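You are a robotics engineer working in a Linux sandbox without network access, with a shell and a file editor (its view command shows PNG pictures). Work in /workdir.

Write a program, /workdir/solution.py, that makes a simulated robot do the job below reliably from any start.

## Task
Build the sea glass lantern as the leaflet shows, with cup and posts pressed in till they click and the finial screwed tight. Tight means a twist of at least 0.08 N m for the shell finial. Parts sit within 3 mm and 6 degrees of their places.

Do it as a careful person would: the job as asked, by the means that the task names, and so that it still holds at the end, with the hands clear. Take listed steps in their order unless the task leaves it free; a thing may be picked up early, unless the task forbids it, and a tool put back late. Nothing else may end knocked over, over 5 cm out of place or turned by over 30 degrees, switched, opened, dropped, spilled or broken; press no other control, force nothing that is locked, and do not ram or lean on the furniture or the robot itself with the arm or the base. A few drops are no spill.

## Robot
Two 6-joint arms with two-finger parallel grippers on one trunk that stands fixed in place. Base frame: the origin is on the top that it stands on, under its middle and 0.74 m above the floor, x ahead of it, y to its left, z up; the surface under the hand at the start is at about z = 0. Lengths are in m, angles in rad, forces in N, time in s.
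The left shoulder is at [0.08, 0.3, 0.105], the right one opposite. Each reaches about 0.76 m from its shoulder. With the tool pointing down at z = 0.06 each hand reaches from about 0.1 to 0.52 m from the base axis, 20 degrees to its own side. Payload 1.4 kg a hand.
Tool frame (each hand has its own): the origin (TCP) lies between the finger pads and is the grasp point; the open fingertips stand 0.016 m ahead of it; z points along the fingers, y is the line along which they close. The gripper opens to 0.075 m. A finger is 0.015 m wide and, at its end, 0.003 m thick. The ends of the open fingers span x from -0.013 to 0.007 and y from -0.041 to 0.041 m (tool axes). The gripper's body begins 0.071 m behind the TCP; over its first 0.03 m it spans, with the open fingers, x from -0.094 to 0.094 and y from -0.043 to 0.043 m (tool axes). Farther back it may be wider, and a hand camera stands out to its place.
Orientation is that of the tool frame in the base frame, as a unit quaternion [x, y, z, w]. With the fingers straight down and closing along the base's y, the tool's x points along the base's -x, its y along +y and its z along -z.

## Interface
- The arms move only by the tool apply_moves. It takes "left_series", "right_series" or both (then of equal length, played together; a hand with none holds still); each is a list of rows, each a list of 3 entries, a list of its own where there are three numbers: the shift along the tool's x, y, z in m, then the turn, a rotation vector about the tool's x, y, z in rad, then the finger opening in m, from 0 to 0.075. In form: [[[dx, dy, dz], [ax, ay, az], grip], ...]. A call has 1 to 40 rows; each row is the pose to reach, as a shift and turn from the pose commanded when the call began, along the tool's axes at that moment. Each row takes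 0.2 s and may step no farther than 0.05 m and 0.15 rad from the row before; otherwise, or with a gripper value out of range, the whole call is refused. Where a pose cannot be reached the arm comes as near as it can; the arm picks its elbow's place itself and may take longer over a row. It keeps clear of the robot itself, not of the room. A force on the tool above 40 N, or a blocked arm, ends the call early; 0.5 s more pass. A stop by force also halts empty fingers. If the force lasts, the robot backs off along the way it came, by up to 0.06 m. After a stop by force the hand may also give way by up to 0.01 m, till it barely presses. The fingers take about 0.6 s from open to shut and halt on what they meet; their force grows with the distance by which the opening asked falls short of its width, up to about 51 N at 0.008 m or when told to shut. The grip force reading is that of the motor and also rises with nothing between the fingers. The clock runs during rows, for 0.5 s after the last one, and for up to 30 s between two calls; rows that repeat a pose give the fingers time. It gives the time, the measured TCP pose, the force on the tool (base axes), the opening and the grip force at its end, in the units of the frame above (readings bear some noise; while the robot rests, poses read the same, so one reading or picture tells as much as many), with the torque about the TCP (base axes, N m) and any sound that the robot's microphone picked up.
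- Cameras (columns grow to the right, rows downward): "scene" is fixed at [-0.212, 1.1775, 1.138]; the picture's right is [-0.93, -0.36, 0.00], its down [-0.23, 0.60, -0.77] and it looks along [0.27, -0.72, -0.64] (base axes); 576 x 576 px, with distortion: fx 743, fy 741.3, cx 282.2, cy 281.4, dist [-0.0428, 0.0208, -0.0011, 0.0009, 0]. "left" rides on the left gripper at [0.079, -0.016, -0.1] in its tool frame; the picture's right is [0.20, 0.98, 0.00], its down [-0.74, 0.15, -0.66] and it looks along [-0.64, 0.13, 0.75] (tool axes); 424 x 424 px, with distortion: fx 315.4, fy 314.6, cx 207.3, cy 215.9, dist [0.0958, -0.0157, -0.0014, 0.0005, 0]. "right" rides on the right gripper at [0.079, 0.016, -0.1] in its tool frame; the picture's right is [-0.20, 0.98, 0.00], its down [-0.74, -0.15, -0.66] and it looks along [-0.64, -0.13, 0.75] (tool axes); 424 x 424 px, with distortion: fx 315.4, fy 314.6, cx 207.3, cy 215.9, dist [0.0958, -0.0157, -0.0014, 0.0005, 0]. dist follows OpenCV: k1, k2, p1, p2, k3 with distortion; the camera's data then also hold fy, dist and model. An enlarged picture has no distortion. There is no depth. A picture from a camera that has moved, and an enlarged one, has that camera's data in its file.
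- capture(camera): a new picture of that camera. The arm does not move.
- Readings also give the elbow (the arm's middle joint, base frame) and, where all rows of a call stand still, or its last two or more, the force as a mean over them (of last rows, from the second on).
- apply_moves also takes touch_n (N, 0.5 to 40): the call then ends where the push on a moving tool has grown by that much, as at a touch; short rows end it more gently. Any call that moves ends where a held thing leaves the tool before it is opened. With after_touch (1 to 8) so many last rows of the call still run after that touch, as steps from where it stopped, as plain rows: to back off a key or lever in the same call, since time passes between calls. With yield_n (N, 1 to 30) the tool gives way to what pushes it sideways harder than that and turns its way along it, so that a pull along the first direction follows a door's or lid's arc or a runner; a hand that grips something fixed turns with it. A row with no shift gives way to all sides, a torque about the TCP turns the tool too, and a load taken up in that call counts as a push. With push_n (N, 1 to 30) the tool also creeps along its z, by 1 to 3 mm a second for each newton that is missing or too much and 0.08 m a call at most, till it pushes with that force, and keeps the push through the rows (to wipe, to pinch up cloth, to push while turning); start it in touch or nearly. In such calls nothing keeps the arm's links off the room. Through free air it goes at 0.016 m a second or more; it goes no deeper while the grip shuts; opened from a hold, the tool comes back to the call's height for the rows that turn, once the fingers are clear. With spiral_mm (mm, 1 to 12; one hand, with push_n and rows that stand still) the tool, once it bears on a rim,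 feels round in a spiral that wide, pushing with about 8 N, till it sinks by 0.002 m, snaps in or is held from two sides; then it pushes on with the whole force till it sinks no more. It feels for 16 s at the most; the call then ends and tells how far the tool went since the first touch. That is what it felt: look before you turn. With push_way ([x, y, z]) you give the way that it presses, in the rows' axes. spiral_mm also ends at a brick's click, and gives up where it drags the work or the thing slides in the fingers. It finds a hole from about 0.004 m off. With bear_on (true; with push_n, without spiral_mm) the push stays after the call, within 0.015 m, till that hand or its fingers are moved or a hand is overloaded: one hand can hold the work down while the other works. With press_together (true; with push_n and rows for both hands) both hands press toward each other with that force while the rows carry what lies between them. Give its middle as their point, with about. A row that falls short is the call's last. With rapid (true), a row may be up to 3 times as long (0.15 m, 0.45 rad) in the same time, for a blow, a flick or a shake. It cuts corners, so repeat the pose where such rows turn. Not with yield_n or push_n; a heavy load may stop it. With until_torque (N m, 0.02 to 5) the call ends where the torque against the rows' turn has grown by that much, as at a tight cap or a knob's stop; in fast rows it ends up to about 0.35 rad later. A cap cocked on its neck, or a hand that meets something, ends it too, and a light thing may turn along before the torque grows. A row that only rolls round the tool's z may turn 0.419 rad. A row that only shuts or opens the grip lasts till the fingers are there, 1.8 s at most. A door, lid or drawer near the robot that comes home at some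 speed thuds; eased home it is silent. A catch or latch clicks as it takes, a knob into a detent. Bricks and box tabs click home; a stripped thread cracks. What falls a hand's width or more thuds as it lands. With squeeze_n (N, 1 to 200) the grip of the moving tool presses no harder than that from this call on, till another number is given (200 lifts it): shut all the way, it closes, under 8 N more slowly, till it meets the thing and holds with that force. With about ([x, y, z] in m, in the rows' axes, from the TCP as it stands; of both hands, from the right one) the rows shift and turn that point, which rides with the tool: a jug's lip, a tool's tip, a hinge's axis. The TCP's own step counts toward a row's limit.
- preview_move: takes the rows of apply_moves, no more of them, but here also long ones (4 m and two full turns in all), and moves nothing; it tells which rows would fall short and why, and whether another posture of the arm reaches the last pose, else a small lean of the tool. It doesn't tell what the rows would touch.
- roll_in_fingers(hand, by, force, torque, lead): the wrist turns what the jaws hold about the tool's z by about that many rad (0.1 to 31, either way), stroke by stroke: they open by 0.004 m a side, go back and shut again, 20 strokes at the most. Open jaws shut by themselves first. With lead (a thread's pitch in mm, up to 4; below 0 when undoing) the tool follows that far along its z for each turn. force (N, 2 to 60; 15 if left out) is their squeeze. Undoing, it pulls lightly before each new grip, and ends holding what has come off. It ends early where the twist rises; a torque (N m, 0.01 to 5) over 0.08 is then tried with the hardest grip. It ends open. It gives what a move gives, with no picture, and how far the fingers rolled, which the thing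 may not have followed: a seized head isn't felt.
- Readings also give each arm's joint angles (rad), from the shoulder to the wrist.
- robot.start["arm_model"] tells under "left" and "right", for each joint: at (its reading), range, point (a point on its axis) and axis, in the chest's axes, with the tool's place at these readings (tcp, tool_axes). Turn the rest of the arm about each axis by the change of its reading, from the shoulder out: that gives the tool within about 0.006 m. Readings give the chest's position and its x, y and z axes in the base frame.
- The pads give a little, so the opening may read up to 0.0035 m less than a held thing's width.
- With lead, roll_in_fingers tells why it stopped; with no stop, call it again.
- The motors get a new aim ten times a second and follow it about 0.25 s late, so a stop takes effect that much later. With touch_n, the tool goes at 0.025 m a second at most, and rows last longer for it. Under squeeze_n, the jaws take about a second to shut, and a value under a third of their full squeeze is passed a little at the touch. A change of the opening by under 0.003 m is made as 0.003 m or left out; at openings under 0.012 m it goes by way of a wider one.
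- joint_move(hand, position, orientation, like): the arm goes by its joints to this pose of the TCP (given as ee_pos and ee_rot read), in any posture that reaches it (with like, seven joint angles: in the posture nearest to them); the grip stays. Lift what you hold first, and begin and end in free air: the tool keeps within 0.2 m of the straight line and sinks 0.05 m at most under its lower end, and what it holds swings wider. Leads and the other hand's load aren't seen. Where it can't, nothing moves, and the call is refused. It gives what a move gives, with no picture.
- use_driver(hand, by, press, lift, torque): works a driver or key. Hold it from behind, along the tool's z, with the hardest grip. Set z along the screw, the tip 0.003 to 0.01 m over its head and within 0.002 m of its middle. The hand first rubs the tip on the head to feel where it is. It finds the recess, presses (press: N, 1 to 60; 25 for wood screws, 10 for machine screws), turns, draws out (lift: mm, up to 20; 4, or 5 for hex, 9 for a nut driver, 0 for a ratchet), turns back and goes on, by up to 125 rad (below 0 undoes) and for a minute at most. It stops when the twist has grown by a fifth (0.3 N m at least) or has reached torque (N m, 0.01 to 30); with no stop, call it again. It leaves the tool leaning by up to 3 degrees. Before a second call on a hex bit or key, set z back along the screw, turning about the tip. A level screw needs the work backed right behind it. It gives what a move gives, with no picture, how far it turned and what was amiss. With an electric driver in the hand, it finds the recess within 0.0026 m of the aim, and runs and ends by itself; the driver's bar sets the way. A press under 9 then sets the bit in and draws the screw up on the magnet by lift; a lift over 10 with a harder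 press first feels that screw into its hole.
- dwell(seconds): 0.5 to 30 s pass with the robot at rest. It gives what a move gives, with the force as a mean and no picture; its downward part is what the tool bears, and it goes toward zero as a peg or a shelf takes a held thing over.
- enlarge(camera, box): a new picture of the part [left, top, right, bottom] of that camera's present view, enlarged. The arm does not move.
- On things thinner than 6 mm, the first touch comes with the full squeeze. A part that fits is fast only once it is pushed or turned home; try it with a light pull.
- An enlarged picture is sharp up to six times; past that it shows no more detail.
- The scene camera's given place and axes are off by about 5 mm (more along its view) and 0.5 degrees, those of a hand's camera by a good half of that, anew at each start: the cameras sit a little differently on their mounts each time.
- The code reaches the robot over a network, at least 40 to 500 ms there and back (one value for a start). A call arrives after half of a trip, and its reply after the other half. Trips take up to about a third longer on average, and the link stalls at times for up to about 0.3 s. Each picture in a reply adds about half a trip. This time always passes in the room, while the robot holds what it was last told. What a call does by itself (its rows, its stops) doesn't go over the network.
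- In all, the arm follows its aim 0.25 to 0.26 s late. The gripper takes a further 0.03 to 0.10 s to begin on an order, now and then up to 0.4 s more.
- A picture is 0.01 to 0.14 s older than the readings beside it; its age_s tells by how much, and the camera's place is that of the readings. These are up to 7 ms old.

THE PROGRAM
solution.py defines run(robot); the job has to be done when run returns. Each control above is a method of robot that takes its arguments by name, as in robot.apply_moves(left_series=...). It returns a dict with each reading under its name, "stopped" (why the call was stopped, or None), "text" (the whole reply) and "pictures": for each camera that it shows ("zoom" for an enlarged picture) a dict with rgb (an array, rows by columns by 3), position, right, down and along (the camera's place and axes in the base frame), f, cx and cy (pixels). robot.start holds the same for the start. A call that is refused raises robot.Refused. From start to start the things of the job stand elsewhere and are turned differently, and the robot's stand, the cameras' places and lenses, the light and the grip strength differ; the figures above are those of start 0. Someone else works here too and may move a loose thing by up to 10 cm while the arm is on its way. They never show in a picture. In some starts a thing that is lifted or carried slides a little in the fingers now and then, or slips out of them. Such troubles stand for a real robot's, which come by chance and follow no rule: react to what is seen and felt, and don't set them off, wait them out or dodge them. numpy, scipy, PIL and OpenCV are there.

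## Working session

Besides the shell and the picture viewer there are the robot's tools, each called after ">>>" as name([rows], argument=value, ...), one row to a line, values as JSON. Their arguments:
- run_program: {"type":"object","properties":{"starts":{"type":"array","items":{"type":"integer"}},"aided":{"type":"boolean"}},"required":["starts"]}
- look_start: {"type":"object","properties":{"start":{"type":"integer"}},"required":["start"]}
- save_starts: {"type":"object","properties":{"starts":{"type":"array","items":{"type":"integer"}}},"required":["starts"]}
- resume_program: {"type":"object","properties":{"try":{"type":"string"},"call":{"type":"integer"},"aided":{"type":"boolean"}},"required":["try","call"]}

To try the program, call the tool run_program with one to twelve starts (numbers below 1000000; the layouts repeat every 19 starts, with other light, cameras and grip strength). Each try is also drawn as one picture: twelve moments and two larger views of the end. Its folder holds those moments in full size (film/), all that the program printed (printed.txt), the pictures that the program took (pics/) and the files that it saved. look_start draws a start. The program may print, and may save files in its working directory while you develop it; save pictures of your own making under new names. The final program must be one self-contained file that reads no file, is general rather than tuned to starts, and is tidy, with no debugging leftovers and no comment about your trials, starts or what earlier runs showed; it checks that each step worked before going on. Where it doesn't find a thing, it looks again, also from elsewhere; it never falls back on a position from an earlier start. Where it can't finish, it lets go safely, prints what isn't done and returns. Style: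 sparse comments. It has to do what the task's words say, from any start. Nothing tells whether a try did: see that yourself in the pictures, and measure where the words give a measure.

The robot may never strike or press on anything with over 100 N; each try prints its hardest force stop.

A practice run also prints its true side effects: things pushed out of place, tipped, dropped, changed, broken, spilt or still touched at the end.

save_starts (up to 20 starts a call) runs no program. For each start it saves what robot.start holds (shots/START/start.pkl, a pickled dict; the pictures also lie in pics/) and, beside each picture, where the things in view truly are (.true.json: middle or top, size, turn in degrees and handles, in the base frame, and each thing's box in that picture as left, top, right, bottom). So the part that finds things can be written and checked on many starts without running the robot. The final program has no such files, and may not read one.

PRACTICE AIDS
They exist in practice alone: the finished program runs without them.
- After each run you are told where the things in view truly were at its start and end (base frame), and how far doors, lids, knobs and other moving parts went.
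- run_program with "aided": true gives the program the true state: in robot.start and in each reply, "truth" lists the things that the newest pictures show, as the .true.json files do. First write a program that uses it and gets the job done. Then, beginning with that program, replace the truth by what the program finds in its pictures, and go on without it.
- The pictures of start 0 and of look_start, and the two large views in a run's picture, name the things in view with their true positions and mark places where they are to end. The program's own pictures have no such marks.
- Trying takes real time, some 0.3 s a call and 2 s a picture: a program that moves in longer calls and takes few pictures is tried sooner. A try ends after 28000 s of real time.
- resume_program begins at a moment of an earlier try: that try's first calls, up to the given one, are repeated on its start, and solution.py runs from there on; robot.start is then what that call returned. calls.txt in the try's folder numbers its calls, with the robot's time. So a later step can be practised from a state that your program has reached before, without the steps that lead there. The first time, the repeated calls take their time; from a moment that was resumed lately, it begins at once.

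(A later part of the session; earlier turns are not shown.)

```bash
cd /workdir && cat src/a_kin.py src/b_shape.py src/c_world.py
```

```text
"""Builds the sea glass lantern with two arms, guided by models of its parts that are fitted to the pictures."""
import collections
import contextlib
import itertools
import math

import cv2
import numpy as np
from scipy.sparse.csgraph import dijkstra
from scipy.spatial import ConvexHull, cKDTree
from scipy.spatial.transform import Rotation

HANDS = ('left', 'right')
UP = np.array([0.0, 0.0, 1.0])


# ---------------------------------------------------------------- geometry

def unit(v):
    v = np.asarray(v, float)
    return v / np.maximum(np.linalg.norm(v, axis=-1, keepdims=True), 1e-12)


def turn(vector):
    return cv2.Rodrigues(np.asarray(vector, float))[0]


def turn_vector(R):
    return Rotation.from_matrix(R).as_rotvec()


def axis_turn(axis, angle):
    angle = np.asarray(angle, float)
    R = np.zeros(angle.shape + (3, 3))
    i, j = (axis + 1) % 3, (axis + 2) % 3
    R[..., axis, axis] = 1
    R[..., i, i] = R[..., j, j] = np.cos(angle)
    R[..., j, i] = np.sin(angle)
    R[..., i, j] = -np.sin(angle)
    return R


def pose(p=(0, 0, 0), R=None):
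    p = np.asarray(p, float)
    R = np.eye(3) if R is None else R
    T = np.zeros(np.broadcast_shapes(p.shape[:-1], R.shape[:-2]) + (4, 4))
    T[..., :3, :3], T[..., :3, 3], T[..., 3, 3] = R, p, 1
    return T


def flat_pose(x, y, z=0.0, yaw=0.0):
    return pose((x, y, z), axis_turn(2, yaw))


def inverse(T):
    R = np.swapaxes(T[..., :3, :3], -1, -2)
    return pose(-(R @ T[..., :3, 3:])[..., 0], R)


def apply(T, points):
    return np.asarray(points, float) @ np.swapaxes(T[..., :3, :3], -1, -2) + (T[:3, 3] if T.ndim == 2 else T[..., None, :3, 3])


def shifted(T, by):
    T = T.copy()
    T[..., :3, 3] += by
    return T


def nudged(T, step):
    """The pose T, shifted and turned about its own origin along the outer axes."""
    return pose(T[:3, 3] + step[:3], turn(step[3:]) @ T[:3, :3])


def difference(A, B):
    """The step that takes pose B to pose A."""
    return np.r_[A[:3, 3] - B[:3, 3], turn_vector(A[:3, :3] @ B[:3, :3].T)]


def yaw_of(T):
    return math.atan2(T[1, 0] - T[0, 1], T[0, 0] + T[1, 1])


def tilt_of(T):
    return math.acos(np.clip(T[2, 2], -1, 1))


def wrap(angle, period=2 * math.pi):
    return (angle + period / 2) % period - period / 2


def down_tool(heading, tilt):
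    """Tool axes: fingers down and leaning by tilt toward the heading, closing across the heading."""
    return axis_turn(2, heading) @ axis_turn(1, -np.asarray(tilt, float)) @ DOWN


# ---------------------------------------------------------------- arms

DOWN = np.diag([-1.0, 1.0, -1.0])
FOOT = {'left': np.array([0.06, 0.3, 0.0]), 'right': np.array([0.06, -0.3, 0.0])}
SHOULDER = np.array([0.02, 0.0, 0.105])
UPPER_ARM = np.array([0.0, 0.0, 0.264])
FOREARM = np.array([0.245, 0.0, 0.06])
WRIST = np.array([0.0, 0.0, -0.074])
WRIST_TO_TCP = np.array([0.044, 0.0, 0.1663])
JOINT_LOW = np.array([-2.58, -1.535, 0.035, -1.535, -1.535, -2.059])
JOINT_HIGH = np.array([2.58, 2.059, 3.054, 1.535, 1.535, 2.059])
LIMIT_ROOM = 0.03
LINK_MASSES = ((1, 1, 1.2, (0, 0, 0.158)), (2, 2, 0.9, (0.122, 0, 0.03)), (3, 3, 0.45, (0.05, 0, -0.05)),
               (5, 5, 0.9, (-0.044, 0, -0.1)))


def links(q):
    """Frames of the turret, upper arm, forearm, wrist, hand and tool, from the arm's foot."""
    q = np.asarray(q, float)
    R0 = axis_turn(2, q[..., 0])
    R1 = R0 @ axis_turn(1, q[..., 1])
    R2 = R1 @ axis_turn(1, q[..., 2] - math.pi / 2)
    R3 = R2 @ axis_turn(1, q[..., 3] - math.pi / 2)
    R4 = R3 @ axis_turn(0, q[..., 4])
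    R5 = R4 @ axis_turn(2, q[..., 5]) @ DOWN
    shoulder = R0 @ SHOULDER
    elbow = shoulder + R1 @ UPPER_ARM
    wrist = elbow + R2 @ FOREARM
    centre = wrist + R3 @ WRIST
    return [pose(R=R0), pose(shoulder, R1), pose(elbow, R2), pose(wrist, R3), pose(centre, R4), pose(centre + R5 @ WRIST_TO_TCP, R5)]


def joint_lines(frames):
    """A point on each joint's axis, and the axis."""
    which = ((0, 2), (1, 1), (2, 1), (3, 1), (4, 0), (4, 2))
    return (np.stack([frames[k][..., :3, 3] for k, _ in which], -2),
            np.stack([frames[k][..., :3, axis] for k, axis in which], -2))


def gravity_load(q):
    """The torque that the arm's weight puts on each joint."""
    frames = links(q)
    points, axes = joint_lines(frames)
    load = np.zeros(np.shape(q))
    for link, last_joint, mass, middle in LINK_MASSES:
        lever = apply(frames[link], [middle]) - points
        load[..., :last_joint + 1] += (np.cross(lever, -9.81 * mass * UP) * axes).sum(-1)[..., :last_joint + 1]
    return load


class Arm:
    """An arm whose foot and joint angles differ from its readings by the given errors."""

    def __init__(self, hand, foot_error=(0,) * 6, offsets=0.0):
        self.hand, self.foot = hand, nudged(pose(FOOT[hand]), np.asarray(foot_error, float))
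        self.low, self.high = JOINT_LOW + offsets, JOINT_HIGH + offsets

    def links(self, q):
        return [self.foot @ frame for frame in links(q)]

    def forward(self, q):
        return self.foot @ links(q)[-1]

    def reach(self, T):
        """Joint angles for tool poses, and the room that is left to the nearest limit (below 0: out of reach)."""
        T = inverse(self.foot) @ T
        R = T[..., :3, :3]
        centre = T[..., :3, 3] - R @ WRIST_TO_TCP
        q0 = np.arctan2(centre[..., 1], centre[..., 0])
        M = axis_turn(2, -q0) @ R @ DOWN
        pitch = np.arctan2(M[..., 0, 2], M[..., 2, 2])
        q4 = np.arcsin(np.clip(-M[..., 1, 2], -1, 1))
        q5 = np.arctan2(M[..., 1, 0], M[..., 1, 1])
        radius = np.hypot(centre[..., 0], centre[..., 1])
        x = radius - SHOULDER[0] - WRIST[2] * np.sin(pitch)
        z = centre[..., 2] - SHOULDER[2] - WRIST[2] * np.cos(pitch)
        a, b = UPPER_ARM[2], np.linalg.norm(FOREARM)
        bend = np.arccos(np.clip((x * x + z * z - a * a - b * b) / (2 * a * b), -1, 1))
        q1 = np.arctan2(x, z) - np.arctan2(b * np.sin(bend), a + b * np.cos(bend))
        q2 = bend + math.atan2(FOREARM[2], FOREARM[0])
        q = np.stack([q0, q1, q2, wrap(pitch + math.pi - q1 - q2), q4, q5], -1)
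        room = np.minimum(q - self.low, self.high - q).min(-1)
        return q, np.minimum(room, np.minimum(bend - 0.3, (radius - 0.07) * 10)) - LIMIT_ROOM

    def solve(self, T):
        return self.reach(T)[0]

    def jacobian(self, q, point):
        points, axes = joint_lines(self.links(q))
        return np.c_[np.cross(axes, point - points), axes].T


AS_READ = {hand: Arm(hand) for hand in HANDS}


def joint_reading(reply, hand):
    return AS_READ[hand].solve(pose(reply[hand + '_ee_pos'], Rotation.from_quat(reply[hand + '_ee_rot']).as_matrix()))


# ---------------------------------------------------------------- shapes

class Solid:
    """A convex solid, given by its corners."""

    def __init__(self, *corners):
        self.corners = np.vstack(corners).astype(float)
        planes = ConvexHull(self.corners).equations
        self.planes = planes[np.unique(planes.round(5) + 0.0, axis=0, return_index=True)[1]]
        self.middle = (self.corners.min(0) + self.corners.max(0)) / 2
        self.radius = np.linalg.norm(self.corners - self.middle, axis=1).max()

    def distance(self, points):
        return (points @ self.planes[:, :3].T + self.planes[:, 3]).max(-1)

    def hides(self, points, eye, grow):
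        """Which of the points the solid hides from the eye."""
        near = passes_near(points, eye, self.middle, self.radius + 2 * abs(grow))
        if near.any():
            height = points[near] @ self.planes[:, :3].T + self.planes[:, 3] - grow
            slope = (eye - points[near]) @ self.planes[:, :3].T
            at = -height / np.where(np.abs(slope) < 1e-12, 1e-12, slope)
            enter = np.where(slope <= -1e-12, at, 0).max(1)
            leave = np.where(slope > -1e-12, at, 1).min(1)
            near[near] = np.maximum(enter, 0) < np.minimum(leave, 1)
        return near


def passes_near(points, eye, middle, radius):
    rays = eye - points
    along = np.clip(((middle - points) * rays).sum(-1) / (rays * rays).sum(-1), 0, 1)
    return np.linalg.norm(points + along[..., None] * rays - middle, axis=-1) < radius


def box(x, y, z):
    return Solid(list(itertools.product(x, y, z)))


def rectangle(half_x, half_y, z, x=0.0, y=0.0):
    return np.array([(x + a * half_x, y + b * half_y, z) for a, b in ((1, 1), (-1, 1), (-1, -1), (1, -1))])


def square(half, z, x=0.0, y=0.0):
    return rectangle(half, half, z, x, y)


def circle(radius, z, n=16):
    a = np.arange(n) * 2 * math.pi / n
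    return np.c_[radius * np.cos(a), radius * np.sin(a), np.full(n, z)]


def turned(profile, n=24):
    return Solid(*[circle(r, z, n) for r, z in profile])


def walls(profile):
    return [a + b for a, b in zip(profile, profile[1:])]


def loop(points):
    return list(zip(points, np.roll(points, -1, 0)))


def cage(*levels):
    """The edges of a stack of polygons."""
    return [e for level in levels for e in loop(level)] + [e for a, b in zip(levels, levels[1:]) for e in zip(a, b)]


def quarters(*points):
    return [np.vstack(points) @ axis_turn(2, k * math.pi / 2).T for k in range(4)]


def along_edges(edges, lengths, gap):
    """Evenly spread points on edges, and the edge of each."""
    counts = np.clip(np.round(lengths / gap), 1, 60).astype(int)
    edge = np.repeat(np.arange(len(edges)), counts)
    share = (np.arange(len(edge)) - np.repeat(np.cumsum(counts) - counts, counts) + 0.5) / counts[edge]
    return edges[edge, 0] + (edges[edge, 1] - edges[edge, 0]) * share[:, None], edge


class Shape:
    """Solids that hide, a hull that collides, and the edges that show in a picture."""

    def __init__(self, solids, edges=(), rings=(), cones=(), hull=None, period=math.pi / 2):
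        self.solids, self.hull, self.cones, self.period = list(solids), list(hull or solids), list(cones), period
        ring_edges = [e for r, z in rings for e in loop(circle(r * 1.001, z, 36 if r > 0.005 else 12))]
        self.edges = np.array(list(edges) + ring_edges).reshape(-1, 2, 3)
        self.corners = np.vstack([s.corners for s in self.hull])
        self.middle = (self.corners.min(0) + self.corners.max(0)) / 2
        self.radius = np.linalg.norm(self.corners - self.middle, axis=1).max()
        self.skin = self.spread_over_hull(300)

    def spread_over_hull(self, count):
        faces = np.vstack([s.corners[ConvexHull(s.corners).simplices] for s in self.hull])
        area = np.linalg.norm(np.cross(faces[:, 1] - faces[:, 0], faces[:, 2] - faces[:, 0]), axis=1)
        random = np.random.default_rng(0)
        chosen = faces[random.choice(len(faces), count, p=area / area.sum())]
        return (chosen * random.dirichlet(np.ones(3), count)[..., None]).sum(1)

    def edges_from(self, eye):
        """The edges, with the outlines that the round walls have from this eye."""
        outlines = []
        for r0, z0, r1, z1 in self.cones:
            cosine = (r0 + (r1 - r0) * (eye[2] - z0) / (z1 - z0)) / max(math.hypot(*eye[:2]), 1e-6)
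            if abs(cosine) < 1:
                for a in math.atan2(eye[1], eye[0]) + np.array([-1, 1]) * math.acos(cosine):
                    outlines.append([(r * math.cos(a), r * math.sin(a), z) for r, z in ((r0, z0), (r1, z1))])
        return np.vstack([self.edges, np.reshape(outlines, (-1, 2, 3))])

    def hides(self, points, eye, grow=-0.0002):
        hidden = passes_near(points, eye, self.middle, self.radius + 2 * abs(grow))
        if hidden.any():
            hidden[hidden] = np.any([solid.hides(points[hidden], eye, grow) for solid in self.solids], 0)
        return hidden

    def distance(self, points):
        return np.min([s.distance(points) for s in self.hull], 0)


# ---------------------------------------------------------------- the kit

BASE_TOP = 0.026
PITCH = 0.048
SOCKET = 0.0105
SOCKET_FLOOR = 0.012
POST_SHOULDER = 0.114
POST_LENGTH = 0.124
PANE_HALF = 0.0435
PANE_HEIGHT = 0.098
FRAME_HEIGHT = 0.012
ROOF_EAVE = 0.0095
ROOF_TOP = 0.0505
STUD_TIP = 0.0585
CUP_FLOOR = 0.011
CUP_HEIGHT = 0.024


def base_shape():
    pin = [(0.00375, BASE_TOP), (0.00375, 0.0318), (0.0026, 0.033)]
    solids = [box((-0.07, 0.07), (-0.07, 0.07), (0.002, SOCKET_FLOOR)), turned(pin, 12)]
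    for strip in ((-0.07, -PITCH - SOCKET), (SOCKET - PITCH, PITCH - SOCKET), (PITCH + SOCKET, 0.07)):
        solids += [box(strip, (-0.07, 0.07), (0.002, BASE_TOP)), box((-0.07, 0.07), strip, (0.002, BASE_TOP))]
    edges = cage(square(0.07, 0.002), square(0.07, BASE_TOP))
    for x, y, _ in square(PITCH, 0):
        edges += loop(square(SOCKET, BASE_TOP, x, y))
    return Shape(solids, edges, cones=walls(pin), hull=[box((-0.07, 0.07), (-0.07, 0.07), (0, BASE_TOP)), solids[1]])


def post_shape():
    pin = [(0.0029, 0.112), (0.0029, 0.121), (0.0012, POST_LENGTH)]
    middle = (0.00597, 0.00597)
    bars = quarters(square(0.00403, BASE_TOP - SOCKET_FLOOR, *middle), square(0.00403, 0.11, *middle), square(0.00262, POST_SHOULDER, *middle))
    foot = [square(0.01, 0), square(0.01, BASE_TOP - SOCKET_FLOOR)]
    edges = loop(foot[0]) + list(zip(*foot))
    for bar in bars:
        edges += list(zip(bar[[0, 1, 3]], bar[[4, 5, 7]])) + cage(bar[4:8], bar[8:])
    solids = [box((-0.004, 0.004), (-0.004, 0.004), (0, 0.112)), turned(pin, 12), Solid(*foot)] + [Solid(bar) for bar in bars]
    return Shape(solids, edges, cones=walls(pin), hull=[Solid(square(0.01, 0), square(0.01, POST_SHOULDER)), solids[1]])


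def pane_shape():
    half = [(PANE_HALF - 0.003, 0), (PANE_HALF, 0.003), (PANE_HALF, PANE_HEIGHT - 0.003), (PANE_HALF - 0.003, PANE_HEIGHT)]
    faces = [np.array([(x, y, z) for x, z in half + [(-x, z) for x, z in half[::-1]]]) for y in (-0.0015, 0.0015)]
    return Shape([Solid(*faces)], loop(faces[0]) + loop(faces[1]), period=math.pi)


def frame_shape():
    bars = quarters(list(itertools.product((0.0392, 0.061), (-0.061, 0.061), (0, FRAME_HEIGHT))))
    edges = [e for half in (0.0392, 0.061) for e in cage(square(half, 0), square(half, FRAME_HEIGHT))]
    for x, y, _ in square(PITCH, 0):
        edges += loop(square(0.00365, FRAME_HEIGHT, x, y))
    return Shape([Solid(bar) for bar in bars], edges)


def roof_shape():
    levels = [square(0.055, ROOF_EAVE), square(0.017, 0.0307), square(0.017, ROOF_TOP)]
    stud = [(0.0029, ROOF_TOP), (0.0029, STUD_TIP)]
    solids = [Solid(*levels[:2]), Solid(*levels[1:]), turned(stud, 12), Solid(square(0.037, 0), square(0.038, ROOF_EAVE))]
    return Shape(solids, cage(*levels), rings=stud, cones=walls(stud))


def cup_shape():
    outer, inner = circle(0.0235, 0, 18), circle(0.0223, 0, 18)
    wall = [(0.0235, 0.009), (0.0235, CUP_HEIGHT)]
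    foot = turned([(0.0115, 0), (0.0115, 0.009)])
    solids = [foot, turned([wall[0], (0.0235, CUP_FLOOR)])]
    solids += [Solid([p + z * UP for p in (outer[k], outer[k - 1], inner[k], inner[k - 1]) for _, z in wall]) for k in range(18)]
    return Shape(solids, rings=wall + [(0.022, CUP_HEIGHT), (0.0115, 0)], cones=walls(wall), hull=[foot, turned(wall)], period=0)


def candle_shape():
    wall = [(0.02, 0.0008), (0.02, 0.0492)]
    return Shape([turned(wall, 36)], rings=wall, cones=walls(wall), period=0)


def finial_shape():
    collar = [(0.0125, 0), (0.0125, 0.011)]
    shell = [(0.0124, 0.011), (0.0138, 0.0145), (0.0138, 0.0222), (0.0014, 0.044)]
    return Shape([turned(collar), turned(shell)], rings=collar + [(0.0041, 0), shell[2]], cones=walls(collar) + walls(shell), period=0)


def block_shape(half_x, half_y, height):
    levels = [rectangle(half_x, half_y, z) for z in (0, height)]
    return Shape([Solid(*levels)], cage(*levels), period=math.pi)


def leaflet_shape():
    sheet = np.array([(-0.0965, 0.209, 0.004), (-0.0965, -0.209, 0.004), (0.056, -0.209, 0.265), (0.056, 0.209, 0.265)])
    return Shape([Solid(sheet, rectangle(0.0965, 0.209, 0))], loop(sheet), period=2 * math.pi)


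SHAPES = {'base': base_shape(), 'post': post_shape(), 'pane': pane_shape(), 'frame': frame_shape(), 'roof': roof_shape(),
          'cup': cup_shape(), 'candle': candle_shape(), 'finial': finial_shape(), 'leaflet': leaflet_shape(),
          'post block': block_shape(0.1, 0.03, 0.028), 'pane block': block_shape(0.085, 0.052, 0.026)}
KIT = ('leaflet', 'base', 'roof', 'pane block', 'post block', 'frame', 'candle', 'cup', 'finial')
RACKS = {'post block': ('post', [flat_pose(x, 0, 0.008) for x in (-0.075, -0.025, 0.025, 0.075)]),
         'pane block': ('pane', [flat_pose(x, 0, 0.008, math.pi / 2) for x in (-0.06, -0.02, 0.02, 0.06)])}


# ---------------------------------------------------------------- the robot's own body

# Sections of a finger: z, back edge x, inner face y, outer face y.
FINGER_SECTIONS = np.array([(0.016, -0.006, 0.0, 0.003), (-0.005, -0.023, 0.0005, 0.007), (-0.038, -0.05, 0.002, 0.018),
                            (-0.058, -0.094, 0.003, 0.024)])
FINGER_FRONT = 0.007


def finger_shape():
    levels = [list(itertools.product((back, FINGER_FRONT), (inner, outer), (z,))) for z, back, inner, outer in FINGER_SECTIONS]
    return Shape([Solid(*levels[:3]), Solid(*levels[2:])])


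def finger_balls():
    balls = []
    for z in (0.0143, 0.009, 0.003, -0.004, -0.012, -0.022, -0.034, -0.046, -0.056):
        back, inner, outer = (np.interp(-z, -FINGER_SECTIONS[:, 0], FINGER_SECTIONS[:, k]) for k in (1, 2, 3))
        r = (outer - inner) / 2
        for x in np.linspace(back + r, FINGER_FRONT - r, int((FINGER_FRONT - back) / (1.6 * r + 0.004)) + 2):
            balls.append((x, inner + r, z, r))
    return np.array(balls)


def rod(start, end, radius, count):
    return np.c_[np.linspace(start, end, count), np.full(count, radius)]


FINGER, FINGER_BALLS = finger_shape(), finger_balls()
PALM = Shape([box((-0.094, 0.009), (-0.07, 0.07), (-0.085, -0.056))])
LINK_BALLS = {
    1: np.vstack([rod((0, 0, 0), (0, 0, 0.2), 0.045, 5), rod((0, 0, 0.264), (0, 0, 0.264), 0.056, 1)]),
    2: np.vstack([rod((0.04, 0, 0.05), (0.245, 0, 0.06), 0.044, 6)]),
    3: np.vstack([rod((0.045, 0, -0.074), (0.075, 0, -0.074), 0.041, 2), rod((0.04, 0, -0.025), (0.04, 0, -0.025), 0.042, 1)]),
    5: np.vstack([rod((-0.044, 0, -0.105), (-0.044, 0, -0.17), 0.035, 3), rod((-0.005, 0, -0.122), (0.06, 0, -0.122), 0.017, 4),
                  rod((-0.08, 0, -0.097), (-0.08, 0, -0.097), 0.02, 1)]
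                 + [rod((-0.083, y, -0.074), (-0.004, y, -0.074), 0.016, 5) for y in (-0.031, 0, 0.031)])}
POLE = np.vstack([rod((0, 0, 0.0), (0, 0, 0.075), 0.062, 3), rod((0, 0, 0.085), (-0.22, 0, 0.62), 0.035, 16)])
UPPER_ARM_BALLS = len(LINK_BALLS[1])
HAND_BALLS = UPPER_ARM_BALLS + len(LINK_BALLS[2]) + len(LINK_BALLS[3])


def arm_balls(arm, q, gap):
    """Middles and radii of balls that fill the arm, from the shoulder to the fingertips."""
    frames = arm.links(q)
    camera = (0.085, -0.017 if arm.hand == 'left' else 0.017, -0.107, 0.027)
    finger = FINGER_BALLS + (0, gap / 2, 0, 0)
    groups = dict(LINK_BALLS)
    groups[5] = np.vstack([groups[5], camera, finger, finger * (1, -1, 1, 1)])
    return (np.concatenate([apply(frames[k], balls[:, :3]) for k, balls in groups.items()], -2),
            np.concatenate([balls[:, 3] for balls in groups.values()]))


# ---------------------------------------------------------------- what is known of the world

DEGREE = math.pi / 180
PLAY = np.array([0.0025, 0, 0, 0, 0, 0.0007])
# The errors of an arm: joint offsets, stray errors that change with posture, sag for each N m, and the place of its foot.
ARM_ERRORS = np.array([np.zeros(6), np.zeros(6), [0, 0.0012, 0.0017, 0.0052, 0.01, 0.005], [0, 0, 0, 0, -0.012, 0]])
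ARM_SPREAD = np.array([[0.008, 0.008, 0.009, 0.048, 0.028, 0.04], [0.0022, 0.0022, 0.0026, 0.0034, 0.0034, 0.0034],
                       [0, 0.0003, 0.0003, 0.002, 0.003, 0.003], [0.025, 0.015, 0.01, 0.004, 0.006, 0]])
ARM_TERMS = {'left': np.arange(24).reshape(4, 6), 'right': np.arange(24, 48).reshape(4, 6)}
BODY_COUNT = 20
FRONT_WALL = 0.72
TABLE_SIZE = (0.78, 0.98)
IN_RACK = np.array([0.0003, 0.0003, 0.0002, 0.0035, 0.0035, 0.005])


def spread(shift, height, tilt, yaw):
    return np.array([shift, shift, height, tilt * DEGREE, tilt * DEGREE, yaw * DEGREE])


def twists(point, axes):
    return np.block([[axes, np.cross(point, axes.T).T], [np.zeros((3, 3)), axes]])


class Body:
    """A camera or a thing. Its pose is held relative to its parent: the table (None), a hand or another body."""

    def __init__(self, kind, slot):
        self.kind, self.slot, self.shape = kind, slot, SHAPES.get(kind)
        self.parent, self.anchor = None, None
        self.checked, self.blueness, self.grasps = False, 0.0, []

    def __str__(self):
        return self.kind

    @property
    def root(self):
        return self.parent if isinstance(self.parent, Body) else self


class World:
    """One Kalman filter over the errors of both arms, the mounts of the cameras and the poses of all things."""

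    def __init__(self, start):
        size = 48 + 6 * BODY_COUNT
        self.x, self.P, self.bodies = np.zeros(size), np.zeros((size, size)), []
        self.q = {hand: joint_reading(start, hand) for hand in HANDS}
        self.gap = {hand: start[hand + '_finger_gap'] for hand in HANDS}
        self.wall = -0.47
        self.play = {hand: np.zeros(6) for hand in HANDS}
        self.cameras = {camera: self.add('camera') for camera in HANDS + ('scene',)}
        self.put(self.cameras['scene'], camera_pose(start['pictures']['scene']), spread(0.006, 0.015, 0.5, 0.5))
        for hand, terms in ARM_TERMS.items():
            self.x[terms], self.P[terms, terms] = ARM_ERRORS, ARM_SPREAD ** 2
            tool = AS_READ[hand].forward(self.q[hand])
            self.put(self.cameras[hand], inverse(tool) @ camera_pose(start['pictures'][hand]), spread(0.002, 0.004, 0.3, 0.3), hand)
            # The readings are truest in the resting posture.
            self.x, self.P = self.corrected(self.x, self.P, self.slopes(hand, tool[:3, 3]), tool[:3, 3] - self.pose(hand)[:3, 3],
                                            np.full(3, 0.002 ** -2))
        self.kit = [self.add(kind) for kind in KIT]
        for rack, (kind, places) in RACKS.items():
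            for place in places:
                self.kit.append(self.add(kind))
                self.put(self.kit[-1], place, IN_RACK, self.all(rack)[0])

    def add(self, kind):
        first = 48 + 6 * len(self.bodies)
        self.bodies.append(Body(kind, slice(first, first + 6)))
        return self.bodies[-1]

    def all(self, kind):
        return [body for body in self.kit if body.kind == kind]

    def things(self):
        return [body for body in self.kit if body.root.anchor is not None]

    def missing(self):
        return [body for body in self.kit if body.anchor is None]

    def unchecked(self):
        return [body for body in self.things() if body.parent is None and not body.checked]

    def children(self, parent):
        return [body for body in self.kit if body.parent == parent]

    def family(self, body):
        return [body] + self.children(body)

    def put(self, body, local, sigmas, parent=None, about=None):
        """Set a pose in the parent's frame afresh; the sigmas hold along the body's own axes, or those of about."""
        body.parent, body.anchor = parent, local.copy()
        self.x[body.slot], self.P[body.slot], self.P[:, body.slot] = 0, 0, 0
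        self.doubt(body, sigmas, about)

    def forget(self, body):
        body.parent, body.anchor, body.checked = None, None, False

    def doubt(self, body, sigmas, about=None):
        local = self.local(body)
        about = local if about is None else about
        A = np.zeros((6, 6))
        A[:3, :3] = A[3:, 3:] = about[:3, :3]
        A[:3, 3:] = np.cross(about[:3, :3].T, local[:3, 3] - about[:3, 3]).T
        self.P[body.slot, body.slot] += (A * sigmas ** 2) @ A.T

    def local(self, body):
        return nudged(body.anchor, self.x[body.slot])

    def height(self, body):
        return max([body.shape.corners[:, 2].max()] + [apply(self.local(child), child.shape.corners)[:, 2].max() for child in self.children(body)])

    def on_table(self, points):
        x, y = FRONT_WALL - points[..., 0], points[..., 1] - self.wall
        return (x > 0) & (x < TABLE_SIZE[0]) & (y > -0.1) & (y < TABLE_SIZE[1])

    def arm(self, hand):
        return Arm(hand, self.x[ARM_TERMS[hand][3]], self.x[ARM_TERMS[hand][0]])

    def joint_errors(self, hand, q):
        offsets, stray, sag, _ = self.x[ARM_TERMS[hand]]
        return offsets + stray + sag * gravity_load(q)

    def joints(self, hand):
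        """The joint angles as they truly are."""
        return self.q[hand] + self.joint_errors(hand, self.q[hand]) + self.play[hand]

    def note_joints(self, hand, q, by_way_of=()):
        """Take new readings. The farther the arm has gone, the less is still known of its stray errors."""
        for step in np.diff([self.q[hand], *by_way_of, q], axis=0):
            self.play[hand] = np.clip(self.play[hand] - step, -PLAY, PLAY)
        moved = np.abs(q - self.q[hand])
        keep = math.exp(-np.linalg.norm(moved) / 0.7) * (1 - 0.2 * np.minimum(moved / 0.01, 1))
        terms = ARM_TERMS[hand][1]
        self.x[terms] *= keep
        self.P[terms] *= keep[:, None]
        self.P[:, terms] *= keep
        self.P[terms, terms] += (1 - keep ** 2) * ARM_SPREAD[1] ** 2
        self.q[hand] = q

    def pose(self, node):
        if node is None:
            return np.eye(4)
        return self.arm(node).forward(self.joints(node)) if node in HANDS else self.pose(node.parent) @ self.local(node)

    def motion(self, node):
        """The pose of a hand or body, and its twist about the origin for a change in each term of the state."""
        G = np.zeros((6, len(self.x)))
        if node is None:
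            return np.eye(4), G
        if node in HANDS:
            arm, q = self.arm(node), self.joints(node)
            J = arm.jacobian(q, np.zeros(3))
            G[:, ARM_TERMS[node].ravel()] = np.c_[J, J, J * gravity_load(q), twists(arm.foot[:3, 3], np.eye(3))]
            return arm.forward(q), G
        above, G = self.motion(node.parent)
        T = above @ self.local(node)
        G[:, node.slot] = twists(T[:3, 3], above[:3, :3])
        return T, G

    def slopes(self, node, point):
        """How a point that rides on a hand or body moves with each term of the state."""
        G = self.motion(node)[1]
        return G[:3] + np.cross(G[3:].T, point).T

    def doubt_between(self, a, b, point):
        """The largest level doubt of where a point of a lies on b, and its direction."""
        J = (self.slopes(a, point) - self.slopes(b, point))[:2]
        values, vectors = np.linalg.eigh(J @ self.P @ J.T)
        return math.sqrt(values[1]), np.r_[vectors[:, 1], 0]

    def corrected(self, x0, P, slopes, misses, weights):
        """One step of the iterated update from the prior x0, P; gives the new state and its covariance."""
        used = np.flatnonzero(slopes.any(0))
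        J = slopes[:, used]
        H = J.T @ (J * weights[:, None])
        gain = np.linalg.solve(np.eye(len(used)) + P[np.ix_(used, used)] @ H, P[used]).T
        x = x0 + gain @ (J.T @ (weights * misses) + H @ (self.x - x0)[used])
        P = P - gain @ H @ P[used]
        return x, (P + P.T) / 2

    def balls(self, hand):
        return np.column_stack(arm_balls(self.arm(hand), self.joints(hand), self.gap[hand]))

    def hidden(self, points, camera, eye, but=(), hands=HANDS):
        """Which points the robot, or things other than those named, hide from a camera at eye."""
        hidden = np.zeros(len(points), bool)
        covers = [(body.shape, self.pose(body), -0.0002) for body in self.things() if body not in but]
        balls = [POLE]
        for hand in hands:
            tool = self.pose(hand)
            for side in (1, -1):
                finger = tool @ pose((0, side * self.gap[hand] / 2, 0), np.diag([1.0, side, 1.0]))
                covers.append((FINGER, finger, 0.0015))
            if hand == camera:
                covers.append((PALM, tool, 0.0))
            else:
                balls.append(self.balls(hand)[:-2 * len(FINGER_BALLS)])
        for shape, T, grow in covers:
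            back = inverse(T)
            hidden |= shape.hides(apply(back, points), apply(back, eye), grow)
        balls = np.vstack(balls)
        return hidden | passes_near(points[:, None], eye, balls[:, :3], balls[:, 3]).any(1)
```

```bash
cd /workdir && cat src/d_see.py src/d_spot.py
```

```text
# ---------------------------------------------------------------- pictures

BINS = 8
EDGE_CONTRAST = 0.3


def camera_pose(data):
    u, _, v = np.linalg.svd(np.array([data['right'], data['down'], data['along']], float).T)
    return pose(data['position'], u @ v)


def edge_worth(gradient):
    return gradient ** 2 / (gradient ** 2 + EDGE_CONTRAST ** 2)


class Picture:
    """A picture without distortion."""

    def __init__(self, camera, data):
        self.camera, self.f, self.centre = camera, data['f'], np.array([data['cx'], data['cy']])
        self.rgb = np.asarray(data['rgb'])
        self.size = np.array(self.rgb.shape[1::-1])
        if 'dist' in data:
            K = np.array([[self.f, 0, data['cx']], [0, data['fy'], data['cy']], [0, 0, 1]])
            even = np.array([K[0], [0, self.f, data['cy']], K[2]])
            maps = cv2.initUndistortRectifyMap(K, np.asarray(data['dist'], float), None, even, tuple(self.size), cv2.CV_32FC1)
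            self.rgb = cv2.remap(self.rgb, *maps, cv2.INTER_CUBIC, borderMode=cv2.BORDER_REPLICATE)
        self.tone = cv2.GaussianBlur(np.sqrt(self.rgb.astype(np.float32) + 4), (0, 0), 0.7)
        self.maps = {}

    def pixels(self, eye, points):
        seen = apply(inverse(eye), points)
        return seen[..., :2] / np.maximum(seen[..., 2:], 1e-3) * self.f + self.centre

    def rays(self, eye, pixels):
        pixels = np.atleast_2d(pixels)
        return np.c_[(pixels - self.centre) / self.f, np.ones(len(pixels))] @ eye[:3, :3].T

    def shows(self, pixels, border=4):
        return ((pixels > border) & (pixels < self.size - 1 - border)).all(-1)

    def edges_across(self, pixels, normals, reach, count=4):
        """Offsets and worth of the strongest edges on the lines through the pixels."""
        steps = np.arange(-reach - 1, reach + 2)[:, None]
        profile = 0
        for side in (-1.5, 0, 1.5):
            at = (pixels[:, None] + steps * normals[:, None] + side * (normals[:, ::-1] * (1, -1))[:, None]).astype(np.float32)
            profile = profile + cv2.remap(self.tone, at, None, cv2.INTER_LINEAR, borderMode=cv2.BORDER_REPLICATE) / 3
        gradient = np.linalg.norm(profile[:, 2:] - profile[:, :-2], axis=2) / 2
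        a, b, c = gradient[:, :-2], gradient[:, 1:-1], gradient[:, 2:]
        peaks = np.where((b > a) & (b >= c), b, 0)
        offsets = np.arange(1 - reach, reach) + np.clip(0.5 * (a - c) / np.minimum(a - 2 * b + c, -1e-6), -0.5, 0.5)
        best = np.argsort(-peaks, 1)[:, :count]
        return np.take_along_axis(offsets, best, 1), edge_worth(np.take_along_axis(peaks, best, 1))

    def edge_maps(self, cell):
        """For each direction, how clearly an edge runs near each cell of the shrunken picture."""
        if cell not in self.maps:
            tone = cv2.resize(self.tone, None, fx=1 / cell, fy=1 / cell, interpolation=cv2.INTER_AREA)
            gx, gy = cv2.Sobel(tone, -1, 1, 0, scale=1 / 8), cv2.Sobel(tone, -1, 0, 1, scale=1 / 8)
            xx, xy, yy = (gx * gx).sum(2), (gx * gy).sum(2), (gy * gy).sum(2)
            maps = []
            for a in np.arange(BINS) * math.pi / BINS:
                across = xx * math.cos(a) ** 2 + xy * math.sin(2 * a) + yy * math.sin(a) ** 2
                worth = across / (across + EDGE_CONTRAST ** 2) * (across > 0.8 * (xx + yy))
                maps.append(cv2.GaussianBlur(worth.astype(np.float32), (0, 0), 1.0))
            self.maps[cell] = np.minimum(np.array(maps) * 1.3, 1)
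        return self.maps[cell]

    def shift_scores(self, outlines, cell, window):
        """For each outline (pixels, normals), how well it lies on edges at every shift within the window."""
        n = int(window / cell) + 1
        maps = np.pad((self.edge_maps(cell) * 255).astype(np.uint8), ((0, 0), (2 * n + 1,) * 2, (2 * n + 1,) * 2), constant_values=25)
        patches = np.lib.stride_tricks.sliding_window_view(maps, (2 * n + 1, 2 * n + 1), (1, 2))
        scores = []
        for pixels, normals in outlines:
            at = np.clip(np.round((pixels + 0.5) / cell - 0.5).astype(int) + n + 1, 0, np.array(patches.shape[2:0:-1]) - 1)
            direction = np.round(np.arctan2(normals[:, 1], normals[:, 0]) / math.pi * BINS).astype(int) % BINS
            scores.append(patches[direction, at[:, 1], at[:, 0]].sum(0, dtype=np.float32) / (255 * max(len(at), 20)))
        return np.array(scores), np.stack(np.meshgrid(*[np.arange(-n, n + 1) * cell] * 2), -1)


def outline(picture, eye, shape, T, gap, border=4):
    """Points on the edges of a shape that face the camera, in its own frame, with their pixels and normals."""
    local_eye = apply(inverse(T), eye[:3, 3])
    edges = shape.edges_from(local_eye)
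    edges = edges[(apply(inverse(eye) @ T, edges)[..., 2] > 0.02).all(1)]
    ends = picture.pixels(eye, apply(T, edges))
    lengths = np.linalg.norm(ends[:, 1] - ends[:, 0], axis=1)
    points, edge = along_edges(edges, lengths, gap)
    pixels = picture.pixels(eye, apply(T, points))
    keep = picture.shows(pixels, border) & ((np.arange(len(edge)) * 0.618034) % 1 < lengths[edge] / gap)
    keep[keep] = ~shape.hides(points[keep], local_eye)
    return points[keep], pixels[keep], (unit(ends[:, 1] - ends[:, 0])[:, ::-1] * (-1, 1))[edge[keep]]


class Sight:
    """The edges of some bodies, as a picture should show them."""

    def __init__(self, world, picture, bodies, gap, border=4, covers=True):
        self.world, self.picture, self.bodies = world, picture, bodies
        eye = world.pose(world.cameras[picture.camera])
        poses = [world.pose(body) for body in bodies]
        parts = [outline(picture, eye, body.shape, T, gap, border) for body, T in zip(bodies, poses)]
        owner = np.concatenate([np.full(len(part[0]), k) for k, part in enumerate(parts)])
        points, pixels, normals = (np.vstack(column) for column in zip(*parts))
        placed = np.vstack([apply(T, part[0]) for T, part in zip(poses, parts)])
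        seen = ~world.hidden(placed, picture.camera, eye[:3, 3], bodies) if covers else np.ones(len(placed), bool)
        for k, (body, T) in enumerate(zip(bodies, poses)):
            rest = seen & (owner != k)
            seen[rest] = ~body.shape.hides(apply(inverse(T), placed[rest]), apply(inverse(T), eye[:3, 3]))
        self.owner, self.points, self.pixels, self.normals = owner[seen], points[seen], pixels[seen], normals[seen]
        self.scale = picture.f / np.linalg.norm(placed[seen] - eye[:3, 3], axis=1)

    def __len__(self):
        return len(self.points)

    def project(self):
        """Where the points lie for the present state, and how they move with each of its terms."""
        eye, eye_motion = self.world.motion(self.world.cameras[self.picture.camera])
        pixels, slopes = np.zeros((len(self), 2)), np.zeros((len(self), 2, len(self.world.x)))
        for k in np.unique(self.owner):
            T, motion = self.world.motion(self.bodies[k])
            mine = self.owner == k
            points = apply(T, self.points[mine])
            seen = apply(inverse(eye), points)
            flat = seen[:, :2] / seen[:, 2:]
            pull = (eye[:3, :2].T - flat[..., None] * eye[:3, 2]) * self.picture.f / seen[:, 2, None, None]
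            pixels[mine] = flat * self.picture.f + self.picture.centre
            slopes[mine] = np.concatenate([pull, np.cross(points[:, None], pull)], 2) @ (motion - eye_motion)
        return pixels, slopes


def align(world, picture, bodies):
    """Search as widely as the state is in doubt, and move it to where the bodies' edges meet the picture's."""
    P = world.P
    for _ in range(3):
        sight = Sight(world, picture, bodies, 8, -10)
        if len(sight) < 12:
            return
        some = np.unique(np.linspace(0, len(sight) - 1, 220).astype(int))
        pixels, slopes = (a[some] for a in sight.project())
        used = np.flatnonzero(slopes.any((0, 1)))
        values, vectors = np.linalg.eigh(P[np.ix_(used, used)])
        moves = slopes[..., used] @ (vectors * np.sqrt(np.maximum(values, 0)))
        mean = moves.mean(0)
        shift_doubt = mean @ mean.T + np.eye(2) * 4
        window = min(3.2 * math.sqrt(shift_doubt.diagonal().max()) + 2, 160)
        modes, sizes, _ = np.linalg.svd((moves - mean).reshape(2 * len(some), -1), full_matrices=False)
        modes, sizes = (modes * sizes).T[:4].reshape(-1, len(some), 2), sizes[:4] / math.sqrt(len(some))
        for cell in (1, 1.5, 2, 3, 4):
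            halves = np.round(sizes / cell * 1.0).astype(int)
            if np.prod(2 * halves + 1) * (window / cell) ** 2 < 45000:
                break
        halves = np.minimum(halves, (4, 2, 1, 0)[:len(halves)])
        grid = np.array(list(itertools.product(*[np.arange(-h, h + 1) * 2.4 / (h + 0.5) for h in halves])))
        guesses = pixels + np.tensordot(grid, modes, 1)
        scores, shifts = picture.shift_scores([(guess, sight.normals[some]) for guess in guesses], cell, window)
        scores -= 0.004 * ((grid ** 2).sum(1)[:, None, None] + (shifts @ np.linalg.inv(shift_doubt) * shifts).sum(2))
        k, row, column = np.unravel_index(scores.argmax(), scores.shape)
        weights = np.full(2 * len(some), 2.0 / len(some) / cell ** 2)
        x0 = world.x
        for _ in range(2):
            world.x, narrowed = world.corrected(x0, P, slopes.reshape(len(weights), -1), (guesses[k] + shifts[row, column] - pixels).ravel(), weights)
            pixels, slopes = (a[some] for a in sight.project())
        P = narrowed
        if cell < 2:
            return


def fit(world, picture, bodies, x0):
    """Lay the bodies' edges on the picture's. Gives the new covariance, and each body's share of edges met and count."""
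    for reach, blur in ((7, 2.5), (4, 1.3), (3, 0.8)):
        sight = Sight(world, picture, bodies, 5)
        if len(sight) < 12:
            return world.P, np.zeros(len(bodies)), np.zeros(len(bodies))
        offsets, worth = picture.edges_across(sight.pixels, sight.normals, reach)
        for _ in range(3):
            pixels, slopes = sight.project()
            misses = offsets - ((pixels - sight.pixels) * sight.normals).sum(1)[:, None]
            odds = worth * np.exp(-misses ** 2 / (2 * (blur ** 2 + (0.0001 * sight.scale[:, None]) ** 2)))
            odds /= odds.sum(1, keepdims=True) + 0.1
            met = odds.sum(1)
            totals = np.bincount(sight.owner, met, len(bodies))
            weights = met * np.minimum(1, 20 / (totals + 1e-9))[sight.owner] / (0.6 ** 2 + (0.00012 * sight.scale) ** 2)
            world.x, P = world.corrected(x0, world.P, np.einsum('nij,ni->nj', slopes, sight.normals),
                                         (odds * misses).sum(1) / (met + 1e-9), weights)
    counts = np.bincount(sight.owner, minlength=len(bodies))
    return P, np.bincount(sight.owner, met > 0.5, len(bodies)) / np.maximum(counts, 1), counts


def observe(world, picture, bodies, least=0.7, fewest=25, each=0.0):
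    """Update the world from a picture. True if the bodies were seen, False if they should have been, else None."""
    x0 = world.x
    if len(Sight(world, picture, bodies, 5)) < fewest:
        return None
    align(world, picture, bodies)
    P, shares, counts = fit(world, picture, bodies, x0)
    doubt = np.sqrt(world.P.diagonal()) + 1e-9
    surprise = (world.x - x0) / doubt @ np.linalg.solve(world.P / np.outer(doubt, doubt) + 1e-9 * np.eye(len(x0)), (world.x - x0) / doubt)
    world.last = (bodies[0].kind, shares @ counts / max(counts.sum(), 1), counts.sum(), surprise)  # DEBUG
    if counts.sum() >= 0.8 * fewest and shares @ counts > least * counts.sum() and (shares[counts > 25] >= each).all() and surprise < 60:
        world.P = P
        return True
    world.x = x0
    return False


# ---------------------------------------------------------------- spotting things that are not yet known

# Colours as log red/green, log blue/green and log green, beside those of the table's wood: middle and spread.
WOOD = np.array([0.23, -0.42, 5.05])
COLOURS = {'wood': ((0, 0, -0.1), (0.035, 0.055, 0.35)), 'slate': ((-0.21, 0.36, 0), (0.04, 0.05, 0.25)),
           'white': ((-0.15, 0.27, 0.25), (0.05, 0.06, 0.2)), 'shell': ((-0.07, 0.15, -0.15), (0.04, 0.05, 0.35)),
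           'copper': ((0.45, -0.35, -0.7), (0.1, 0.2, 0.5)), 'wax': ((0.32, -0.85, -0.3), (0.1, 0.35, 0.35)),
           'brass': ((0.22, -1.05, -0.65), (0.09, 0.35, 0.45)), 'blue': ((-0.35, 0.76, -0.85), (0.12, 0.14, 0.25)),
           'green': ((-0.6, -0.4, -0.55), (0.28, 0.22, 0.25))}
# For each kind its colours, the width and height of the patch that they make, and how far off its middle that may lie.
Patch = collections.namedtuple('Patch', 'colours width height reach')
PATCHES = {'leaflet': Patch(('white', 'shell'), 0.12, 0.13, 0.2), 'base': Patch(('slate',), 0.04, 0.02, 0.05),
           'roof': Patch(('copper',), 0.03, 0.02, 0.04), 'pane block': Patch(('blue', 'green'), 0.05, 0.06, 0.08),
           'post block': Patch(('shell', 'white'), 0.05, 0.07, 0.1), 'frame': Patch(('white',), 0.05, 0.01, 0.07),
           'candle': Patch(('wax',), 0.015, 0.025, 0.025), 'cup': Patch(('brass', 'white'), 0.015, 0.015, 0.025),
           'finial': Patch(('shell', 'white', 'brass'), 0.012, 0.014, 0.025), 'post': Patch(('shell', 'white'), 0.025, 0.01, 0.05),
           'pane': Patch(('blue', 'green'), 0.03, 0.003, 0.05)}
CELL = 0.005
FLOOR_GRID = np.stack(np.meshgrid(np.arange(-0.1, 1.1, CELL), np.arange(-0.9, 0.6, CELL), [0.0]), -1)[:, :, 0]


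def tints(picture, pixels):
    logs = np.log(picture.tone ** 2 + 2)
    red, green, blue = np.moveaxis(cv2.remap(logs, pixels.astype(np.float32), None, cv2.INTER_LINEAR, borderMode=cv2.BORDER_REPLICATE), -1, 0)
    return np.stack([red - green, blue - green, green], -1)


def likeness(tint, colours):
    """How surely the tints are of one of the colours rather than of bare wood or anything else."""
    def odds(colour):
        middle, width = COLOURS[colour]
        return np.exp(-0.5 * (((tint - middle) / width) ** 2).sum(-1))

    best = np.max([odds(colour) for colour in colours], 0)
    return best / (best + odds('wood') + 0.03)


def tints_of(world, picture, bodies):
    """The tints of what shows of some bodies."""
    eye = world.pose(world.cameras[picture.camera])
    points = np.vstack([apply(world.pose(body), 0.9 * body.shape.skin + 0.1 * body.shape.middle) for body in bodies])
    pixels = picture.pixels(eye, points)
    pixels = pixels[picture.shows(pixels) & ~world.hidden(points, picture.camera, eye[:3, 3], bodies)]
    return tints(picture, pixels[None])[0] if len(pixels) else np.zeros((0, 3))


class Scan:
    """The colours of a picture, laid out on the plane of the table; what is known there is blanked."""

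    def __init__(self, world, picture):
        self.world, self.picture = world, picture
        eye = world.pose(world.cameras[picture.camera])
        self.eye, pixels = eye[:3, 3], picture.pixels(eye, FLOOR_GRID)
        self.bare = picture.shows(pixels, 1) & (apply(inverse(eye), FLOOR_GRID)[..., 2] > 0.05)
        self.tint = tints(picture, np.clip(pixels, 0, picture.size))
        self.blank_known()
        wood = self.tint[self.bare & world.on_table(FLOOR_GRID) & (np.abs(self.tint - WOOD) < (0.13, 0.15, 0.7)).all(-1)]
        self.wood = np.median(wood, 0) if len(wood) > 200 else WOOD

    def blank_known(self):
        coarse = self.bare[::2, ::2].copy()
        coarse[coarse] = ~self.world.hidden(FLOOR_GRID[::2, ::2][coarse] + 0.001 * UP, self.picture.camera, self.eye)
        self.bare &= cv2.resize(coarse.astype(np.uint8), self.bare.shape[::-1], interpolation=cv2.INTER_NEAREST) > 0

    def patches(self, kind, count):
        """The middles of the patches on the table that have the colours and the size of a kind of thing, the best first."""
        colours, width, height, _ = PATCHES[kind]
        middles = self.eye + (FLOOR_GRID - self.eye) * (1 - height / self.eye[2])
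        bare = (cv2.erode(self.bare.astype(np.uint8), np.ones((3, 3))) > 0) & self.world.on_table(middles)
        like = np.zeros(bare.shape, np.float32)
        like[bare] = likeness(self.tint[bare] - self.wood, colours)
        score = cv2.GaussianBlur(like, (0, 0), width / CELL) - 0.8 * cv2.GaussianBlur(like, (0, 0), 2 * width / CELL)
        peaks = (score >= cv2.dilate(score, np.ones((int(width / CELL) * 2 + 1,) * 2))) & (score > 0.05)
        order = np.argsort(-score[peaks])[:count]
        self.scores = score[peaks][order]  # DEBUG
        return middles[peaks][order]


def rests_of(kind):
    """The poses in which a thing can rest on the table, with its middle over the origin."""
    lying = {'post': 0.01, 'candle': 0.02, 'finial': 0.014}
    middle = SHAPES[kind].middle[2]
    return [np.eye(4)] + ([pose((-middle, 0, lying[kind]), axis_turn(1, math.pi / 2))] if kind in lying else [])


def match(world, picture, body, spot):
    """Put a body in the resting pose near a spot in which its edges meet the picture's best. Gives how well they do."""
    eye = world.pose(world.cameras[picture.camera])
    scale = picture.f / np.linalg.norm(spot - eye[:3, 3])
    cell = min((1, 1.5, 2, 3, 4), key=lambda cell: abs(cell - body.shape.radius * scale / 35))
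    step = 2.5 * cell / (body.shape.radius * scale)
    poses, outlines = [], []
    for rest in rests_of(body.kind):
        period = max(body.shape.period, step) if rest[2, 2] > 0.5 else 2 * math.pi
        for yaw in np.linspace(0, period, int(period / step + 0.999), endpoint=False):
            poses.append(flat_pose(*spot[:2], 0, yaw) @ rest)
            world.put(body, poses[-1], np.zeros(6))
            sight = Sight(world, picture, world.family(body), 3 * cell, -500, covers=False)
            outlines.append((sight.pixels, sight.normals))
    scores, shifts = picture.shift_scores(outlines, cell, PATCHES[body.kind].reach * scale)
    counts = np.array([len(pixels) for pixels, _ in outlines])
    scores *= (counts / max(counts.max(), 1))[:, None, None] ** 0.2
    k, row, column = np.unravel_index(scores.argmax(), scores.shape)
    ray = picture.rays(eye, picture.pixels(eye, spot) + shifts[row, column])[0]
    moved = eye[:3, 3] + ray * (spot[2] - eye[2, 3]) / min(ray[2], -1e-3)
    world.put(body, shifted(poses[k], moved - spot), spread(0.04, 0.0002, 0.1, 8), about=flat_pose(*moved[:2]))
    return scores.max()


def table_edge(world, picture):
    """Where the table ends on the right, if the picture shows it."""
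    eye = world.pose(world.cameras[picture.camera])
    for y in np.arange(-0.44, -0.68, -0.003):
        points = np.linspace((0, y, 0), (0.7, y, 0), 70)
        pixels = picture.pixels(eye, points)
        seen = picture.shows(pixels) & (apply(inverse(eye), points)[:, 2] > 0.05)
        pixels = pixels[seen & ~world.hidden(points, picture.camera, eye[:3, 3])] if seen.sum() > 20 else ()
        if len(pixels) > 20:
            offsets, worth = picture.edges_across(pixels, np.tile(unit(pixels[-1] - pixels[0])[::-1] * (-1, 1), (len(pixels), 1)), 4)
            if ((worth > 0.5) & (np.abs(offsets) < 2)).any(1).mean() > 0.75:
                return y
    return None
```

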